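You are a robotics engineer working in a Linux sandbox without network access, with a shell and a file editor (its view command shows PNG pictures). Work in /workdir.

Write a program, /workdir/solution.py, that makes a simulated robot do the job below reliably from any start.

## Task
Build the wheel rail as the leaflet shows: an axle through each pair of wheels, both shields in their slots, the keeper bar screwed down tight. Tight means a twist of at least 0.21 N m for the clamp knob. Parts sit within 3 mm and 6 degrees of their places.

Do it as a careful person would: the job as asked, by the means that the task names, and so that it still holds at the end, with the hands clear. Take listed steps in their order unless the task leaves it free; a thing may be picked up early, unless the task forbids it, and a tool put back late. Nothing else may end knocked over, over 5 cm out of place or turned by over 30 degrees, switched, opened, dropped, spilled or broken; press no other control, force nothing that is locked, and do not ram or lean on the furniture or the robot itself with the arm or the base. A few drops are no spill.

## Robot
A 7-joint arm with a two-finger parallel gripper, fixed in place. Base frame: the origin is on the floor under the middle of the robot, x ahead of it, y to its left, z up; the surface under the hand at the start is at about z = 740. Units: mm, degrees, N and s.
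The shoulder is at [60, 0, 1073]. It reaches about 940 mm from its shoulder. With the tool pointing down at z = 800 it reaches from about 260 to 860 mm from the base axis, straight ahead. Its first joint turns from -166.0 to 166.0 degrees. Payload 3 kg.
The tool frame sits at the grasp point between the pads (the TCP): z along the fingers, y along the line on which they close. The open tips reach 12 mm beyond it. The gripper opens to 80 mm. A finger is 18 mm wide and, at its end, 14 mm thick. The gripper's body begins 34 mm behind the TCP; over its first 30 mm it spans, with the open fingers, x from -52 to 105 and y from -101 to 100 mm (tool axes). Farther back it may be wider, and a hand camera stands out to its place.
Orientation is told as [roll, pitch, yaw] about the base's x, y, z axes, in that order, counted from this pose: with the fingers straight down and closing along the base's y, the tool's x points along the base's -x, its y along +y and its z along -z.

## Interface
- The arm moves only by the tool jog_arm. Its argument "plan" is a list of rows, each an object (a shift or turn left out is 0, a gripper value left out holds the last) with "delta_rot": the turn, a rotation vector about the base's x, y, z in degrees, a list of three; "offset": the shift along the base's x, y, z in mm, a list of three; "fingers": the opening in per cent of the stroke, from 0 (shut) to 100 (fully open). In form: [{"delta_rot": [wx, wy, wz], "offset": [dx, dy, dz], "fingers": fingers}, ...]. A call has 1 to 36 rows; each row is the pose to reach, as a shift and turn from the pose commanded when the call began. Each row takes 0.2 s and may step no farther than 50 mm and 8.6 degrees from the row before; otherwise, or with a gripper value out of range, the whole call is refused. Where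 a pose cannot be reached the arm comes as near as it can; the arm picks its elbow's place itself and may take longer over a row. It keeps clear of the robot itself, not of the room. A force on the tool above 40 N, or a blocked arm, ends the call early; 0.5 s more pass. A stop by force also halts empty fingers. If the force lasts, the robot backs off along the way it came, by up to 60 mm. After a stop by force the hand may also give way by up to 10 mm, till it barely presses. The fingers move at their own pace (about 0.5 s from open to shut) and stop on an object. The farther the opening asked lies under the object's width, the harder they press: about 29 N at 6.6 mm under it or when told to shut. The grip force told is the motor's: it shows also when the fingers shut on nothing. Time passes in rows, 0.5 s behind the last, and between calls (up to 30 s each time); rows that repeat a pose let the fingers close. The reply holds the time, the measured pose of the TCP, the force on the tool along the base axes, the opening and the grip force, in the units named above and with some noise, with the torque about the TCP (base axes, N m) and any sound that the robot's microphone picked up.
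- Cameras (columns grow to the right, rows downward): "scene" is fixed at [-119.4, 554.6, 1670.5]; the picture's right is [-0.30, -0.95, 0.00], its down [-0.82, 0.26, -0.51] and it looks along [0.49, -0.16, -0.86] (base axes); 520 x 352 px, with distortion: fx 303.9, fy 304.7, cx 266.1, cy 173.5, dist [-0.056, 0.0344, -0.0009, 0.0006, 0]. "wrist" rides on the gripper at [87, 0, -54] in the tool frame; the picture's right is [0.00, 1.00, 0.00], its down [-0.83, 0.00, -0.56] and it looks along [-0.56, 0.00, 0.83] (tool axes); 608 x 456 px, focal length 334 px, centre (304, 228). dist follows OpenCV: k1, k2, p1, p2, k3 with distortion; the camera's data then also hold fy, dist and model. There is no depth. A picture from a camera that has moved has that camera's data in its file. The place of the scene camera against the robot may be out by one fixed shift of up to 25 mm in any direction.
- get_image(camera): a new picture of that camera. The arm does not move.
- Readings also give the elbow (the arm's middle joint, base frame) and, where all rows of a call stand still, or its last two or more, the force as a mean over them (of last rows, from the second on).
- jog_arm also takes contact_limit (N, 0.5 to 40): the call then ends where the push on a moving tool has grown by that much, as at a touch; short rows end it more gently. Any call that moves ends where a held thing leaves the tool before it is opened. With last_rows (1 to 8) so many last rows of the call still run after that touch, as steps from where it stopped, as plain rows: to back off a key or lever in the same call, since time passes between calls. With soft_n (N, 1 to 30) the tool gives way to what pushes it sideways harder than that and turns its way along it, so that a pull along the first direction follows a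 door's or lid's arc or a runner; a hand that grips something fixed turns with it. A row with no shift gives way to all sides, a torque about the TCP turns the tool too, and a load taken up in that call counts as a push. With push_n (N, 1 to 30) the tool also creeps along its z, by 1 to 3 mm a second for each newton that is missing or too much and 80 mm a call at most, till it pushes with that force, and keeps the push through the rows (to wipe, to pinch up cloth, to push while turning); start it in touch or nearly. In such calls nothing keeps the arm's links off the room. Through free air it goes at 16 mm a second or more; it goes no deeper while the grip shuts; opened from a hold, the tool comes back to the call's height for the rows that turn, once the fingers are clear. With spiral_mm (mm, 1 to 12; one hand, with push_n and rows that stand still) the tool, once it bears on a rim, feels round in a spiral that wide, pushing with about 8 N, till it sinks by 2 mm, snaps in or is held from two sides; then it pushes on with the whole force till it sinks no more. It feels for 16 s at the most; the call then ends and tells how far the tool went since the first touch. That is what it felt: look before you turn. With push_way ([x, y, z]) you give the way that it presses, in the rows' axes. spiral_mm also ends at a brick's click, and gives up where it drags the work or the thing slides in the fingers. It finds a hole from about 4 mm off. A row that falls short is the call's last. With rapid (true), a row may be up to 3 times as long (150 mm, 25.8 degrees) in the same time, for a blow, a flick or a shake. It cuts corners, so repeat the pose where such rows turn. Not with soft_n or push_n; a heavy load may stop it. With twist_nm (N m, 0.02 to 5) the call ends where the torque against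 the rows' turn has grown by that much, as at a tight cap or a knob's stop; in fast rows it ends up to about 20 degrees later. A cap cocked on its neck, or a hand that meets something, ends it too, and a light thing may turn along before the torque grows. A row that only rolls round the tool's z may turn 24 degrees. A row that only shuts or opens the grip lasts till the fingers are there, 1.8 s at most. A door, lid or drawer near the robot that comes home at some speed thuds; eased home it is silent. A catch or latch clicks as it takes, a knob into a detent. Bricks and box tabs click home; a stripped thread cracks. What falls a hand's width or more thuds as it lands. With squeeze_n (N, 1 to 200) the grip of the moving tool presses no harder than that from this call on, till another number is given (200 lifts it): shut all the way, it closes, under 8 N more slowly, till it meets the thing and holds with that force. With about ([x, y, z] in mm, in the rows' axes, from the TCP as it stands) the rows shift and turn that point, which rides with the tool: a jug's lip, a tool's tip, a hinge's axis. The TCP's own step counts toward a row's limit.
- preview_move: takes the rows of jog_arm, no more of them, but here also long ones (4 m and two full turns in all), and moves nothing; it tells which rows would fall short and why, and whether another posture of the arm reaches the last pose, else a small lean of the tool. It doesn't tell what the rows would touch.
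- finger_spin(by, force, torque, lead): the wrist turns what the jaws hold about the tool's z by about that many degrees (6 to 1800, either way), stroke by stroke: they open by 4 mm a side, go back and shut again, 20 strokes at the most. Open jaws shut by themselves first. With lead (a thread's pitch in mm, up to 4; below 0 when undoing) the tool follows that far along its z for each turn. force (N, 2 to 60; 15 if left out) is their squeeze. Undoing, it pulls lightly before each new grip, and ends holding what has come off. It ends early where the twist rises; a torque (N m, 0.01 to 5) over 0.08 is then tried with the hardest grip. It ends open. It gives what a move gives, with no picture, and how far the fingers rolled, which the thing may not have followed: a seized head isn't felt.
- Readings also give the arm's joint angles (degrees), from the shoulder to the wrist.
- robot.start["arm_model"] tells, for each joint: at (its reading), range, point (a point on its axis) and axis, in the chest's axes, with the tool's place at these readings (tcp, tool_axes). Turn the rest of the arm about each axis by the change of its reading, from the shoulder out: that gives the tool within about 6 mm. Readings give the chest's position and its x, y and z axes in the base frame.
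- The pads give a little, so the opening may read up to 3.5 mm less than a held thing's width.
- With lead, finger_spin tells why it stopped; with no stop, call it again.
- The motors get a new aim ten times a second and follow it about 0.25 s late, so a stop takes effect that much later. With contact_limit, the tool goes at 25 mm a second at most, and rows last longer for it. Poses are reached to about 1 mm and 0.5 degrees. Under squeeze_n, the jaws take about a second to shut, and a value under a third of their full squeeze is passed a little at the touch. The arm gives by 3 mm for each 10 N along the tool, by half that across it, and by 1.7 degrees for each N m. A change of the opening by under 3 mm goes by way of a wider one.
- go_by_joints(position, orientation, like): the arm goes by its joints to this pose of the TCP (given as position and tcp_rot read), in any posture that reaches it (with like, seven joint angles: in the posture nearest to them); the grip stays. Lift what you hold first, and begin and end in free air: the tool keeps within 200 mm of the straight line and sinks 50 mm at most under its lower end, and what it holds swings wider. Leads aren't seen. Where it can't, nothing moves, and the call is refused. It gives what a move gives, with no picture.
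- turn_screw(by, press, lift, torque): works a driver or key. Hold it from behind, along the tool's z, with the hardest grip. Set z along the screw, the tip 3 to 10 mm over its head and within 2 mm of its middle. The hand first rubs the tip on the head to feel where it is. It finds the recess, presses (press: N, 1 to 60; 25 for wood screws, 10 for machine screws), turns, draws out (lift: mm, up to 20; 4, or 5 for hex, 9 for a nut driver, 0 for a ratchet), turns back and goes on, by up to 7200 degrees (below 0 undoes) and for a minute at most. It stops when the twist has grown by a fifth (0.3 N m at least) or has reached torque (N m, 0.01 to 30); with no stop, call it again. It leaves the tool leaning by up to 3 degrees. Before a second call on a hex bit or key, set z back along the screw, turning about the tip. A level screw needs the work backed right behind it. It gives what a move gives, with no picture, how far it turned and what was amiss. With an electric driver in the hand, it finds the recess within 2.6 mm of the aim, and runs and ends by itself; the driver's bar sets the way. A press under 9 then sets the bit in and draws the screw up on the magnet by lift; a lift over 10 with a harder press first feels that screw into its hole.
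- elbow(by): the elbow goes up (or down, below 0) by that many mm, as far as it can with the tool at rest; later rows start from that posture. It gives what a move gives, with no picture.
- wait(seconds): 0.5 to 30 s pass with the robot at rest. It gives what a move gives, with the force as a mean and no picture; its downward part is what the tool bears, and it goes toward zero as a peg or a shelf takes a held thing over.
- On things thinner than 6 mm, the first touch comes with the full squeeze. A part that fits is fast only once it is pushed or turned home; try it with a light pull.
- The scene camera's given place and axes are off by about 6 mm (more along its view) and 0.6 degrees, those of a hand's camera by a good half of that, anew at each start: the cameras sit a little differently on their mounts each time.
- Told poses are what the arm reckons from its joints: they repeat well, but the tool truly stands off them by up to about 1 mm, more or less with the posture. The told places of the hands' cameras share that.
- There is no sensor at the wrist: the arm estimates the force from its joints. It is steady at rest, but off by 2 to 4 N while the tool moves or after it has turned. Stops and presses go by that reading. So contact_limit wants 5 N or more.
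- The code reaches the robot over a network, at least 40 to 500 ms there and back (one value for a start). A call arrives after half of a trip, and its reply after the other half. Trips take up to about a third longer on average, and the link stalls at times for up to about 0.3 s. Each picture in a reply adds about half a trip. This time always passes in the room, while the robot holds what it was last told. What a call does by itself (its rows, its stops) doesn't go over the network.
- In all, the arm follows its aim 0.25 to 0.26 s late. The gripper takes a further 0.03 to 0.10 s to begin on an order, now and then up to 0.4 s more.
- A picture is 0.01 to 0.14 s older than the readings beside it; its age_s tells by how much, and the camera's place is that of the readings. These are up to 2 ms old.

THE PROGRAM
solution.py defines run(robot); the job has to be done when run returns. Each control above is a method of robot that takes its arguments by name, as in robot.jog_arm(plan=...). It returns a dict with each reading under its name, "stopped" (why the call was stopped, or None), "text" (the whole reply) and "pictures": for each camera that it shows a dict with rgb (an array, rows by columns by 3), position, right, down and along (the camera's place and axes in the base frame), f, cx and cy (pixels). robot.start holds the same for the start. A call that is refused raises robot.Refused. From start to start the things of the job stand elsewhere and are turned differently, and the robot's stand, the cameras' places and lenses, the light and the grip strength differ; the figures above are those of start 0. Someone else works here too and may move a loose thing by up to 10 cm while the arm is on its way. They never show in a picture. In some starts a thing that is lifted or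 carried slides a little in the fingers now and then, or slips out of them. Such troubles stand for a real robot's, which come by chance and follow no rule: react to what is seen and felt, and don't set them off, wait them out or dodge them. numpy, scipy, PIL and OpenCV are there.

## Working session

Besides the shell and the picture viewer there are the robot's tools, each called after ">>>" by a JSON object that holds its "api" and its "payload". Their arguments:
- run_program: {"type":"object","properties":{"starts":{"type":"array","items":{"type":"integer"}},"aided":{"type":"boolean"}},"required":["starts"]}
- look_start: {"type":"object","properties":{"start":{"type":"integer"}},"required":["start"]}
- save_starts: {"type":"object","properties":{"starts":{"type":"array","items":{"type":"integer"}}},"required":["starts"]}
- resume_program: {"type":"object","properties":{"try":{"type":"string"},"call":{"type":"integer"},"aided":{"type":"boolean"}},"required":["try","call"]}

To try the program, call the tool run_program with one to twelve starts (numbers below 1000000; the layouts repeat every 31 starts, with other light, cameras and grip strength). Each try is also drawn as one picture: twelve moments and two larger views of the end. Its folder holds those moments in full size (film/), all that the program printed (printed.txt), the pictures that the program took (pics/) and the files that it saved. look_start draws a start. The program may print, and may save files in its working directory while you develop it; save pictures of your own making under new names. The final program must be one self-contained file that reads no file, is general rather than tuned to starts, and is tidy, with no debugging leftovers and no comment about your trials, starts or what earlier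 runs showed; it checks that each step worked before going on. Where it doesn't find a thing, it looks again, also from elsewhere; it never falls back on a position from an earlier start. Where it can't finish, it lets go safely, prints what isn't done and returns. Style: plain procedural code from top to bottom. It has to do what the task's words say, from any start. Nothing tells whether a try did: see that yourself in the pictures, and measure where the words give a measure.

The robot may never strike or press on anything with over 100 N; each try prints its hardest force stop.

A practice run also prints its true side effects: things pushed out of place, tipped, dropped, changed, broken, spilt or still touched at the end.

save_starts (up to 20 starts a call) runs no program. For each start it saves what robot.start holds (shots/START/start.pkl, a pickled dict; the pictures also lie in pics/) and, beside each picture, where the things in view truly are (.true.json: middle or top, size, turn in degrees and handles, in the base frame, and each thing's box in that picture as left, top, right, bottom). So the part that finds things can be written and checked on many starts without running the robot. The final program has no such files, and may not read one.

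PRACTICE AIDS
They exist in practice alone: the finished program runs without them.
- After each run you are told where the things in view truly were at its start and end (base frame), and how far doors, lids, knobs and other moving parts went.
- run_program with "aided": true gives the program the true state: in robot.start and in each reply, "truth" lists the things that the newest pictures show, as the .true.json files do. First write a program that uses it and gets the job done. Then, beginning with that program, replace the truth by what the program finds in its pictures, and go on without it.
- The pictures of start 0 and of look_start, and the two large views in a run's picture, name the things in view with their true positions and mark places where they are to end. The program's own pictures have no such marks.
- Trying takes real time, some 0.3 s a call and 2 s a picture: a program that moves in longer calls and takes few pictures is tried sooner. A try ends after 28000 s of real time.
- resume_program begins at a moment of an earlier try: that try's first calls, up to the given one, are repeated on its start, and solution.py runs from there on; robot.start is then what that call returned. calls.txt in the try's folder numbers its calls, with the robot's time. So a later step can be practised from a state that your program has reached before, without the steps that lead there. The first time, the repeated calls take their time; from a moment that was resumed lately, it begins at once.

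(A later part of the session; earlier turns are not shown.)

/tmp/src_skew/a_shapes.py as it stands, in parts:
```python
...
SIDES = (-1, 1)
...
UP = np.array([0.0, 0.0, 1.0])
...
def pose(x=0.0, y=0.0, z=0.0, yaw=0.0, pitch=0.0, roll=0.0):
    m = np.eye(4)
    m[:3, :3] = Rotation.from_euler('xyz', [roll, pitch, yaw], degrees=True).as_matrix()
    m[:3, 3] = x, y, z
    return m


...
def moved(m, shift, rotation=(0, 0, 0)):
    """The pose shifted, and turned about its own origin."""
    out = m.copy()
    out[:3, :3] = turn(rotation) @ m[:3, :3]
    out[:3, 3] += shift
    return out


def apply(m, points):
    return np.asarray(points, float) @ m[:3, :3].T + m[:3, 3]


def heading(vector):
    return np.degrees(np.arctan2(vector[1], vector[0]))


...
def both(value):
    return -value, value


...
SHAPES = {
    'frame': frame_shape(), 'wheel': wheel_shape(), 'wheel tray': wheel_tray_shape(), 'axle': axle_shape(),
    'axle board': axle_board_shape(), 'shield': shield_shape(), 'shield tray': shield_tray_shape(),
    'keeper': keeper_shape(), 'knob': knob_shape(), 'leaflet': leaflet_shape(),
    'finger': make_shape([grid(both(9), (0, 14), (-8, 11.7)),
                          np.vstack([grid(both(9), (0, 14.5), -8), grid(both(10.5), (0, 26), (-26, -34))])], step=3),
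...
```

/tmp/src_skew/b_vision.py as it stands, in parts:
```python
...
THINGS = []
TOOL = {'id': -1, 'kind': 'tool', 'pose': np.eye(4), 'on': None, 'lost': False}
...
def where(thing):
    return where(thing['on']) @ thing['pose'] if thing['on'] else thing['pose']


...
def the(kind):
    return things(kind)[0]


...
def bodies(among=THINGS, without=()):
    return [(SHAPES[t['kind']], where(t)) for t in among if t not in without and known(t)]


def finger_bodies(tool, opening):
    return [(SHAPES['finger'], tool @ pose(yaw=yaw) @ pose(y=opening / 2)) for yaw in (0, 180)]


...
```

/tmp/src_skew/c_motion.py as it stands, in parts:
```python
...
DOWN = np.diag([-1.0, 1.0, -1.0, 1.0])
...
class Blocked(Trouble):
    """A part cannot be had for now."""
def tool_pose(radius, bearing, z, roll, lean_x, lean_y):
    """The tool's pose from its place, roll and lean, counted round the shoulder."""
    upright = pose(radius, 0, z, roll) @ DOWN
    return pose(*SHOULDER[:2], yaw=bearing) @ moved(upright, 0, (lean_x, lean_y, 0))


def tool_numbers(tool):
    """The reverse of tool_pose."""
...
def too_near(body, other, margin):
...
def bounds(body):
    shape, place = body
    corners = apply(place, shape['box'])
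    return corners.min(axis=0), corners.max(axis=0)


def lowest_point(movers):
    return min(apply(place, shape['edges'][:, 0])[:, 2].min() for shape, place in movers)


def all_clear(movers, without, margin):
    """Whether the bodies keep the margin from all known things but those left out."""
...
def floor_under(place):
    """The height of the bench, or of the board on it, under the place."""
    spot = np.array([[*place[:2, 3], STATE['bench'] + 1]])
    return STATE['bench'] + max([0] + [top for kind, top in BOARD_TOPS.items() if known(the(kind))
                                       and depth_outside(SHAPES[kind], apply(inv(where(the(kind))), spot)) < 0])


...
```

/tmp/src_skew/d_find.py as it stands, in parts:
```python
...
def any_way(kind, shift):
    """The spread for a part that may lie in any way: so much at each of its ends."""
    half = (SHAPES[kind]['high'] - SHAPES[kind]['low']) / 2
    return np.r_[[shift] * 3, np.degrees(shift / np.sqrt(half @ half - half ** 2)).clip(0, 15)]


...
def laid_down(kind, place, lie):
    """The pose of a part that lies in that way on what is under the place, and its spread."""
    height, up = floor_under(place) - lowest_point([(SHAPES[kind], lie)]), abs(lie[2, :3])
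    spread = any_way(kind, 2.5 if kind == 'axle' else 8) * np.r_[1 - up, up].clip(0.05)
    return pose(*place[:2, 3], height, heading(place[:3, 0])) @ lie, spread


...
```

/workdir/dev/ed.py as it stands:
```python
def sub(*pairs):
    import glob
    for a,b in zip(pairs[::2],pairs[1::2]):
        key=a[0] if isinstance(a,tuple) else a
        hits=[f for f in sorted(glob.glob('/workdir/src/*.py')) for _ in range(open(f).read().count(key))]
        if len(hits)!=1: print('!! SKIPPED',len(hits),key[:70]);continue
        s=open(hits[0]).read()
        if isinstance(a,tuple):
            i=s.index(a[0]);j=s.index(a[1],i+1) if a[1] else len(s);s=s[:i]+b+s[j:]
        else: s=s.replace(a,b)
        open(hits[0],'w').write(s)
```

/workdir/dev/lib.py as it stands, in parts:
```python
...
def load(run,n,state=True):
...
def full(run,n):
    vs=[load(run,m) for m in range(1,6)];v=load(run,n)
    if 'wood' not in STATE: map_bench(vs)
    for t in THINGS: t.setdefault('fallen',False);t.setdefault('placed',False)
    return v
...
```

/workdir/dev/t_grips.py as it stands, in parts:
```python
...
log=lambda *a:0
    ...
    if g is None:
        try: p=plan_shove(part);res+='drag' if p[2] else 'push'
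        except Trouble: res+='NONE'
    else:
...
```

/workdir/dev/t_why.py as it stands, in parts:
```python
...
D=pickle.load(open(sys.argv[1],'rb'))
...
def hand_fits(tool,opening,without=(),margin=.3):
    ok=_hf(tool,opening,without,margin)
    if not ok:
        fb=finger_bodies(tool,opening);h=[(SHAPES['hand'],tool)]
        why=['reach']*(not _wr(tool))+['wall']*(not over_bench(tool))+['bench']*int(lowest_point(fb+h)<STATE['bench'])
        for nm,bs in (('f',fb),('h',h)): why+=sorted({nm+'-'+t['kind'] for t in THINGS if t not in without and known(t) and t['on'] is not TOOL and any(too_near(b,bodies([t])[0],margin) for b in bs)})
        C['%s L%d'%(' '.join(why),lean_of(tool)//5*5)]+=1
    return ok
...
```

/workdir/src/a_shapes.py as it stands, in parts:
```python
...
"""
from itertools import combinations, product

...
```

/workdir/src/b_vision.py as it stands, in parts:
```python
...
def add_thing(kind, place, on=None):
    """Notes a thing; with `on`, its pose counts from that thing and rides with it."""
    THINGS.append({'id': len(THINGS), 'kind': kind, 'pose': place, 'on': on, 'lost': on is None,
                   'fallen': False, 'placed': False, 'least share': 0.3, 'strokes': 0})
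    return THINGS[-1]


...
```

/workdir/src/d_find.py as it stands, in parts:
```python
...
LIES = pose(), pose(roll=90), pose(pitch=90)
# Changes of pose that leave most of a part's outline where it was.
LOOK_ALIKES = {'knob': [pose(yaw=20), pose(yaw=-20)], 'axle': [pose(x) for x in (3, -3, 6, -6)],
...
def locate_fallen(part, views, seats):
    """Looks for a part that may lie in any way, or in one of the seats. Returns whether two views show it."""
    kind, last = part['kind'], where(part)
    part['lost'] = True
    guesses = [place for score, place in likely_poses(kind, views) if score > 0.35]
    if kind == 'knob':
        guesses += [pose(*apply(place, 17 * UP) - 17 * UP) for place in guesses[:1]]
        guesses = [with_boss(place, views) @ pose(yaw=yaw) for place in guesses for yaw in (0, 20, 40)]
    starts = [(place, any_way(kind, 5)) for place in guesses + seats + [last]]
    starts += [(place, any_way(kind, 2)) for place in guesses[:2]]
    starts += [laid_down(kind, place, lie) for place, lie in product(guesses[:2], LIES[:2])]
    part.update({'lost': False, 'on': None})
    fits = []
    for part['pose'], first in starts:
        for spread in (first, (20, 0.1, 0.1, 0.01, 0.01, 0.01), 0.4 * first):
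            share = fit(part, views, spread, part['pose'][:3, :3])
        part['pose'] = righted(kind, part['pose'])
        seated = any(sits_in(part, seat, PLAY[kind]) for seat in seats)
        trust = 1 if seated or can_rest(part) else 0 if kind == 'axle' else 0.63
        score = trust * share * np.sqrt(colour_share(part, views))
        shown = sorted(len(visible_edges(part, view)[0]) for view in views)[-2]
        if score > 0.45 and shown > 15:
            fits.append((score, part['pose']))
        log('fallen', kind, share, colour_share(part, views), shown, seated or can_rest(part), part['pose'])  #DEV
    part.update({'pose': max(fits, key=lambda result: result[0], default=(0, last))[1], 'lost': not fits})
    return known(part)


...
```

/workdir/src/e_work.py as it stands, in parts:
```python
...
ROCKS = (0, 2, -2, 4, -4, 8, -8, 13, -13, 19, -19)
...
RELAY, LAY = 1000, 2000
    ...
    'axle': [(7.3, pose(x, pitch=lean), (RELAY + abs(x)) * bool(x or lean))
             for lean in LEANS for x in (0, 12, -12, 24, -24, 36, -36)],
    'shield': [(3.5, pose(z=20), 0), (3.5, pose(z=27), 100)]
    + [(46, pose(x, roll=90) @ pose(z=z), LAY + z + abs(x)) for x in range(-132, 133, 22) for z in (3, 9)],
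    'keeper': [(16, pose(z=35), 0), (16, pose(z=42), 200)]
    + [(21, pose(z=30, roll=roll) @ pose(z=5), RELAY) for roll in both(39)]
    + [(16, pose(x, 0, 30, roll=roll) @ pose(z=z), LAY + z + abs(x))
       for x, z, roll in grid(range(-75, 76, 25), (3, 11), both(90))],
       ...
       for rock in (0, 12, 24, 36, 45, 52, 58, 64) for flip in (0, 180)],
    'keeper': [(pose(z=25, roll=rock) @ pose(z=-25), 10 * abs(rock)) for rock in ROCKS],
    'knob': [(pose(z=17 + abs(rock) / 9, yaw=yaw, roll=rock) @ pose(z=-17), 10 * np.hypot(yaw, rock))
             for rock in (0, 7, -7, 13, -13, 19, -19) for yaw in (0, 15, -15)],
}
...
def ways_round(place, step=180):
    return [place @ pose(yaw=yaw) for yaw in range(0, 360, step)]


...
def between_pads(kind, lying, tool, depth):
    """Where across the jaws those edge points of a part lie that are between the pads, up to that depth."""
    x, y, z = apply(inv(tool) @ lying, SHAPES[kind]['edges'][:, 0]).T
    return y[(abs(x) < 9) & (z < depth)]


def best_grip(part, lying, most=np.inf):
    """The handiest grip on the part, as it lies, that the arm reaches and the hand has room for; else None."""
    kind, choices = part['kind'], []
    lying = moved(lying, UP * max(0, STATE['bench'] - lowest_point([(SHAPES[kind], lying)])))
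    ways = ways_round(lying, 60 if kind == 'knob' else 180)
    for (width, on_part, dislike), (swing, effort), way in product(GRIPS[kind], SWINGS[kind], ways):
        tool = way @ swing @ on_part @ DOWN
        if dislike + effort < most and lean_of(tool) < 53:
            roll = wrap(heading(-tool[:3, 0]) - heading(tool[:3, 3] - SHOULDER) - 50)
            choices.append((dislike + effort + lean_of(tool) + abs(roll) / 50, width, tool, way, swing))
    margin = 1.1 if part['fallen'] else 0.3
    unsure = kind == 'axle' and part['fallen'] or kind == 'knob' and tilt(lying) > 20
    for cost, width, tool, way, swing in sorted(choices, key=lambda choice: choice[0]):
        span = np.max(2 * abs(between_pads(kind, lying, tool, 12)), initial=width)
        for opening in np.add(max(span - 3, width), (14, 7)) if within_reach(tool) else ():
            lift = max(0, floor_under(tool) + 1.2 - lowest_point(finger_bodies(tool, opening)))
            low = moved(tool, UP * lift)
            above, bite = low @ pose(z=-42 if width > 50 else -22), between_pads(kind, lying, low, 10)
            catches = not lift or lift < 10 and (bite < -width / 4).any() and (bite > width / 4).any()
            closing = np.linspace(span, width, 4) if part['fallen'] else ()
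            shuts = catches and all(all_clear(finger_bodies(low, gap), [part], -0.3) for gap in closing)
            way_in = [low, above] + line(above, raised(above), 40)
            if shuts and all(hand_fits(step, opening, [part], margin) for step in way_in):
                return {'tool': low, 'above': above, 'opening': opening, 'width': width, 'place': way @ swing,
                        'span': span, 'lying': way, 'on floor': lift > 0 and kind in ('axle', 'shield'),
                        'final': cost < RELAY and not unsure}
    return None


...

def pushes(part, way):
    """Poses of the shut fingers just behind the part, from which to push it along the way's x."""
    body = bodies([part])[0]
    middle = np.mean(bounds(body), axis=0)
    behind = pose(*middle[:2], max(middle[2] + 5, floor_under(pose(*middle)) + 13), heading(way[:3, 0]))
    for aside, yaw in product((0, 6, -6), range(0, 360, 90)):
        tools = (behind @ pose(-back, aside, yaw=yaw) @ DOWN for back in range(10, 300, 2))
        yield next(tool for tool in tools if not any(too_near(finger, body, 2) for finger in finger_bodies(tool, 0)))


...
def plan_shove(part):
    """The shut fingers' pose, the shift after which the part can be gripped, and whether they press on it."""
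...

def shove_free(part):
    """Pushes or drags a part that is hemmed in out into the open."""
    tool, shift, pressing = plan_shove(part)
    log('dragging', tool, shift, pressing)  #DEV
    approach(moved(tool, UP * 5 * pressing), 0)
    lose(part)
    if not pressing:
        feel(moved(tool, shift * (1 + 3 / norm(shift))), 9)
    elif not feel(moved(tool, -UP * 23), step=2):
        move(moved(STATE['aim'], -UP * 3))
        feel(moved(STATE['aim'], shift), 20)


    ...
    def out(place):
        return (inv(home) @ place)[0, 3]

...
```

```bash
cd /workdir && cat > /tmp/e.py <<'E'
exec(open('dev/ed.py').read())
sub("""            catches = not lift or lift < 10 and (bite < -width / 4).any() and (bite > width / 4).any()
""","""            catches = not lift or lift < 10 + 9 * abs(tool[2, 0]) and all((s * bite > width / 4).any() for s in SIDES)
""",
"""    + [(21, pose(z=30, roll=roll) @ pose(z=5), RELAY) for roll in both(39)]
""","""    + [(21, pose(z=30, roll=side * roll) @ pose(z=5), dislike)
       for roll, dislike in ((39, RELAY), (122, LAY + 500)) for side in SIDES]
""",
"""    'keeper': [(pose(z=25, roll=rock) @ pose(z=-25), 10 * abs(rock)) for rock in ROCKS],
""","""    'keeper': [(pose(z=25, roll=rock) @ pose(z=-25), 10 * abs(rock)) for rock in ROCKS]
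    + [(pose(z=30, roll=rock) @ pose(z=-30), 2 * LAY) for rock in both(32)],
""",
("def pushes(part, way):","def shove_free"),
'''def slants(tool):
    """The pose, and the same with the hand leant towards the robot and the shut fingers as low."""
    leant = tool_pose(*tool_numbers(tool)[:5], -20)
    return tool, moved(leant, UP * (lowest_point(finger_bodies(tool, 0)) - lowest_point(finger_bodies(leant, 0))))


def pushes(part, way):
    """Poses of the shut fingers just behind the part, from which to push it that way."""
    body = bodies([part])[0]
    middle = np.mean(bounds(body), axis=0)
    behind = pose(*middle[:2], max(middle[2] + 5, floor_under(pose(*middle)) + 13), heading(way))

    def touches(tool, ahead, margin):
        return any(too_near(finger, body, margin) for finger in finger_bodies(moved(tool, ahead * way), 0))

    for aside, yaw in product((0, 6, -6), range(0, 360, 90)):
        for tool in slants(behind @ pose(y=aside, yaw=yaw) @ DOWN):
            ahead = next(ahead for ahead in range(-10, -300, -3) if not touches(tool, ahead, 3))
            if touches(tool, ahead + 12, -1.5):
                yield moved(tool, ahead * way)


def presses(part):
    """Poses of the shut fingers on top of the part, from which to drag it."""
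    lying, shape = where(part), SHAPES[part['kind']]
    points = apply(lying, shape['edges'][:, 0])
    top = pose(*points.mean(axis=0)[:2], points[:, 2].max() + 11, heading(lying[:3, 0]))
    for x, y, yaw in product((0, 0.5, -0.5), (0, 7, -7), range(0, 360, 30)):
        yield top @ pose(x * shape['high'][0], y, yaw=yaw) @ DOWN


def shoves(part):
    """Ways to bring the part to where it can be gripped, the safest first: the shut fingers' pose,
    their shift, and whether they press on it."""
    kind, lying = part['kind'], where(part)
    flat = pose(roll=90 * round(heading(lying[2, 2:0:-1]) / 90))
    ways = [way[:3, 0] for way in ways_round(pose(yaw=heading(lying[:3, 0])), 15)]
    for (pressing, room), distance, way in product(((False, 3), (True, 3), (False, 1), (True, 0.3)),
                                                   (25, 45, 80, 115, 150), ways):
        shifts = np.outer(np.linspace(0, distance, distance // 15 + 3), way)
        places = [moved(lying, shift) for shift in shifts[1:]]
        if all_clear([(SHAPES[kind], place) for place in places], [part], -0.5 if room > 1 else -2.5):
            for tool in presses(part) if pressing else pushes(part, way):
                if all(hand_fits(moved(tool, shift + UP * (room - 1)), 0, [part], room) for shift in shifts):
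                    if all(best_grip(part, laid_down(kind, p, flat)[0]) or best_grip(part, p) for p in places[-2:]):
                        yield tool, shifts[-1], pressing
                    break


''',
"""    tool, shift, pressing = plan_shove(part)
""","""    part['shoves'] += 1
    choices = list(islice(shoves(part), part['shoves']))
    if not choices:
        raise Blocked(f"the hand cannot get at the {part['kind']}")
    tool, shift, pressing = choices[-1]
""",
'"""Pushes or drags a part that is hemmed in out into the open."""','"""Pushes or drags a part that is hemmed in out into the open, each time in another way."""',
"shift * (1 + 3 / norm(shift))), 9)","shift * (1 + 4 / norm(shift))), 12)",
"import combinations, product","import combinations, islice, product",
"'least share': 0.3, 'strokes': 0})","'least share': 0.3, 'shoves': 0, 'strokes': 0})",
"""    starts = [(place, any_way(kind, 5)) for place in guesses + seats + [last]]
""","""    nooks = [where(the('frame')) @ nook for nook in NOOKS.get(kind, [])]
    starts = [(place, any_way(kind, 5)) for place in guesses + seats + nooks + [last]]
""",
"""# Changes of pose that leave""","""# Places on the frame where a fallen part comes to rest and is hard to make out.
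NOOKS = {'axle': [pose(x, y, 53, yaw=90) for x in (-64, 0, 64) for y in (-20, 0, 20)]}
# Changes of pose that leave""")
E
python /tmp/e.py; sed -i "s/try: p=plan_shove(part)/try: p=next(shoves(part))/; s/except Trouble: res+='NONE'/except StopIteration: res+='NONE'/" dev/t_grips.py
export OMP_NUM_THREADS=1; (timeout 550 python dev/t_grips.py /tmp/hard.pkl > /tmp/p1 & timeout 550 python dev/t_grips.py /tmp/axles2.pkl 5 25 27 28 42 45 46 47 63 68 >/tmp/p2; wait); cat /tmp/p1 /tmp/p2 | tr -s ' '
```

```text
hard 0 NONE rack [-240 204 7 0 2 162] frame [ 82 114 7 0 2 159] r753 28s 
hard 1 NONE rack [-266 -95 53 0 0 -70] frame [ 63 3 53 0 0 -88] r638 7s 
hard 2 push rack [-148 38 3 0 0 -92] frame [204 -16 3 0 0 -87] r694 7s [ 3. 80.]
hard 3 push rack [-107 29 4 0 2 101] frame [204 54 4 0 2 113] r765 2s [ 2. 25.]
hard 5 NONE rack [-17 98 42 174 -1 -8] frame [ 28 -116 42 174 -1 3] r521 16s 
{'NONE': 3, 'push': 2, 'relay rack': 1} [0.6 3.17 4.95]
les2 5 later push rack [-26 -19 12 0 0 3] frame [ 290 -165 12 0 0 -18] r595 11s [-45. -2.]
les2 25 push rack [-139 35 4 0 0 85] frame [213 -18 4 0 0 90] r694 34s [ 9. 23.]
les2 27 later drag rack [-100 31 4 0 0 97] frame [271 -41 4 0 0 99] r590 4s [-3. 25.]
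les2 28 push rack [-98 -5 4 0 0 86] frame [225 17 4 0 0 97] r624 28s [ 6. 80.]
les2 42 later drag rack [-98 -9 4 0 0 86] frame [258 -57 4 0 0 91] r667 9s [-21. 14.]
les2 45 later push rack [-102 33 4 0 0 84] frame [ 213 -130 4 0 0 76] r531 3s [ 2. 25.]
les2 46 push rack [-120 -13 4 0 0 88] frame [204 -4 4 0 0 86] r643 5s [ -1. -45.]
les2 47 later push rack [-102 8 4 0 0 88] frame [271 -64 4 0 0 90] r567 11s [ 1. 45.]
les2 63 later push rack [-57 14 12 0 0 164] frame [ 272 -123 12 0 0 143] r620 3s [-24. 7.]
les2 68 drag rack [-173 -4 16 0 0 78] frame [151 7 16 0 0 76] r638 11s [10. 44.]
{'later push': 4, 'push': 3, 'later drag': 2, 'drag': 1} [1. 2.75 6.31]
```

```bash
cd /workdir && cat > /tmp/a.py <<'E'
import sys
sys.argv=['x','/tmp/hard.pkl']
exec(open('dev/t_why.py').read())
def setup(k):
    run,n,i,m=D[k];full(run,n);part=THINGS[i];part.update({'on':None,'pose':m,'fallen':True,'lost':False});return part,m
part,m=setup(1);F=where(the('frame'))
for s in (1,-1):
    way=s*m[:3,0]*[1,1,0];C=Counter()
    P=list(pushes(part,way));print(len(P),[all(hand_fits(moved(t,way*d+UP*2),0,[part],3) for d in (0,12,25)) for t in P[:8]],C.most_common(3))
    for d in (16,25,36,45):
        C=Counter();print(s,d,all_clear([(SHAPES['axle'],moved(m,way*d))],[part],-.5),bool(best_grip(part,moved(m,way*d))),C.most_common(3))
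part,m=setup(5);C=Counter();print(best_grip(part,m),C.most_common(8))
for d in (25,45,80):
    C=Counter();p=laid_down('keeper',moved(m,-where(the('frame'))[:3,1]*d),pose(roll=180))[0];print(bool(best_grip(part,p)),C.most_common(8))
part,m=setup(0);F=where(the('frame'))
for way in (F[:3,0],-F[:3,1],-m[:3,0]*[1,1,0]):
    C=Counter();P=list(pushes(part,way));print(len(P),sum(all(hand_fits(moved(t,way*d),0,[part],1) for d in (0,12,25)) for t in P),C.most_common(4))
E
python /tmp/a.py | tr -s ' '
```

```text
24 [False, False, False, False, False, False, False, False] [('f-frame f-wheel L0', 2), ('f-frame f-wheel L20', 2), ('f-frame L0', 2)]
1 16 True True [('unreached', 78), ('f-frame L0', 1)]
1 25 True True [('unreached', 82)]
1 36 True True [('unreached', 29)]
1 45 True True [('unreached', 10)]
24 [False, False, False, False, False, False, False, False] [('f-frame L0', 3), ('f-frame f-wheel L20', 3), ('unreached', 2)]
-1 16 True True [('unreached', 72)]
-1 25 True True [('unreached', 23)]
-1 36 True True [('unreached', 0)]
-1 45 True True [('f-frame L10', 6), ('f-frame L0', 4), ('f-frame L15', 4)]
None [('unreached', 39), ('h-axle h-frame h-shield h-wheel L30', 2)]
False [('unreached', 11)]
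False [('unreached', 12)]
False [('unreached', 11)]
10 0 [('h-axle h-frame h-leaflet h-wheel L0', 2), ('f-leaflet h-axle h-frame h-leaflet h-wheel L0', 2), ('f-leaflet h-axle h-frame h-leaflet h-wheel L20', 2), ('h-leaflet h-wheel L0', 1)]
24 0 [('f-leaflet h-leaflet L0', 12), ('f-leaflet h-frame h-leaflet h-wheel L20', 5), ('f-leaflet h-leaflet L20', 3), ('f-leaflet h-frame h-wheel L20', 3)]
24 0 [('f-leaflet h-leaflet L0', 7), ('unreached', 6), ('f-leaflet h-axle h-frame h-leaflet h-wheel L20', 5), ('reach f-leaflet h-axle h-frame h-leaflet h-wheel L20', 3)]
```

```bash
cd /workdir && cat > /tmp/e.py <<'E'
exec(open('dev/ed.py').read())
sub("""    + [(21, pose(z=30, roll=side * roll) @ pose(z=5), dislike)
       for roll, dislike in ((39, RELAY), (122, LAY + 500)) for side in SIDES]
""","""    + [(21, pose(z=30, roll=roll) @ pose(z=5), RELAY) for roll in both(39)]
""",
"""    'keeper': [(pose(z=25, roll=rock) @ pose(z=-25), 10 * abs(rock)) for rock in ROCKS]
    + [(pose(z=30, roll=rock) @ pose(z=-30), 2 * LAY) for rock in both(32)],
""","""    'keeper': [(pose(z=25, roll=rock) @ pose(z=-25), 10 * abs(rock)) for rock in ROCKS],
""",
"""for x in (0, 12, -12, 24, -24, 36, -36)],
""","""for x in (0, 12, -12, 24, -24, 36, -36)]
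    + [(7.3, pose(x, z=9.3), RELAY + 100 + abs(x)) for x in (0, 30, -30, 41, -41)],
""",
"""                        'span': span, 'lying': way, 'on floor': lift > 0 and kind in ('axle', 'shield'),
                        'final': cost < RELAY and not unsure}""",
"""                        'span': span, 'lying': way, 'final': cost < RELAY and not unsure,
                        'on floor': lift > 0 and kind in ('axle', 'shield') or kind == 'axle' and shallow}""",
"""                return {'tool': low, 'above'""","""                shallow = not len(between_pads(kind, lying, low, 0))
                return {'tool': low, 'above'""")
E
python /tmp/e.py; python dev/t_grips.py /tmp/hard.pkl 1
cat > dev/slips2.py <<'E'
exec(open('dev/lib.py').read())
for run in sorted(glob.glob('runs/02[2-9]_*')+glob.glob('runs/0[3-9]*')):
    if not os.path.exists(run+'/log.txt'): continue
    n=0;inj=False;pend=None;g=None
    for l in open(run+'/log.txt'):
        w=l.split()
        if len(w)<2: continue
        if w[1]=='pic': n=int(w[2])
        if w[1]=='INJECTED': inj=True
        if w[1]=='gripped': g=(n,float(w[0]));inj=False;pend=None
        if 'has slipped' in l and not inj and g: pend=(w[3],g,float(w[0]))
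        m=re.search(r'sought (\w+) (\w+) \[(.*)\]',l)
        if m and pend:
            v=np.array(list(map(float,m[3].split())))
            try: load(run[5:],pend[1][0])
            except Exception: continue
            a=TOOL['pose'][:2,3];F=where(the('frame'))
            print(m[1][:2],m[2][0],int(norm(v[:2]-a)),end=' | ');pend=None
E
python dev/slips2.py
```

```text
{'relay rack': 1} [1.08 1.08 1.08]
ax T 351 | ax T 229 | ax F 0 | wh F 1 | wh F 1 | wh F 2 | wh T 101 | wh T 55 | wh T 136 | ax F 0 | ke F 0 | wh F 2 | wh T 359 | ax F 0 | wh F 1 | wh F 1 | wh F 0 | wh T 531 | wh F 1 | ax T 41 | ax T 37 | sh T 128 | wh T 34 | wh T 63 | wh F 1 | ax F 2 | wh F 0 | ax F 0 | sh T 21 | sh F 0 | wh F 1 | wh F 7 | wh F 1 | wh T 24 | wh T 71 | ax T 40 | wh T 187 | ax F 0 | wh T 178 | wh F 1 | wh F 0 | ax T 2 | ax T 64 | ke T 5 | wh T 186 | sh F 2 | ax T 87 | wh F 1 | wh F 1 | wh T 235 | wh F 1 | ax T 154 | 
```

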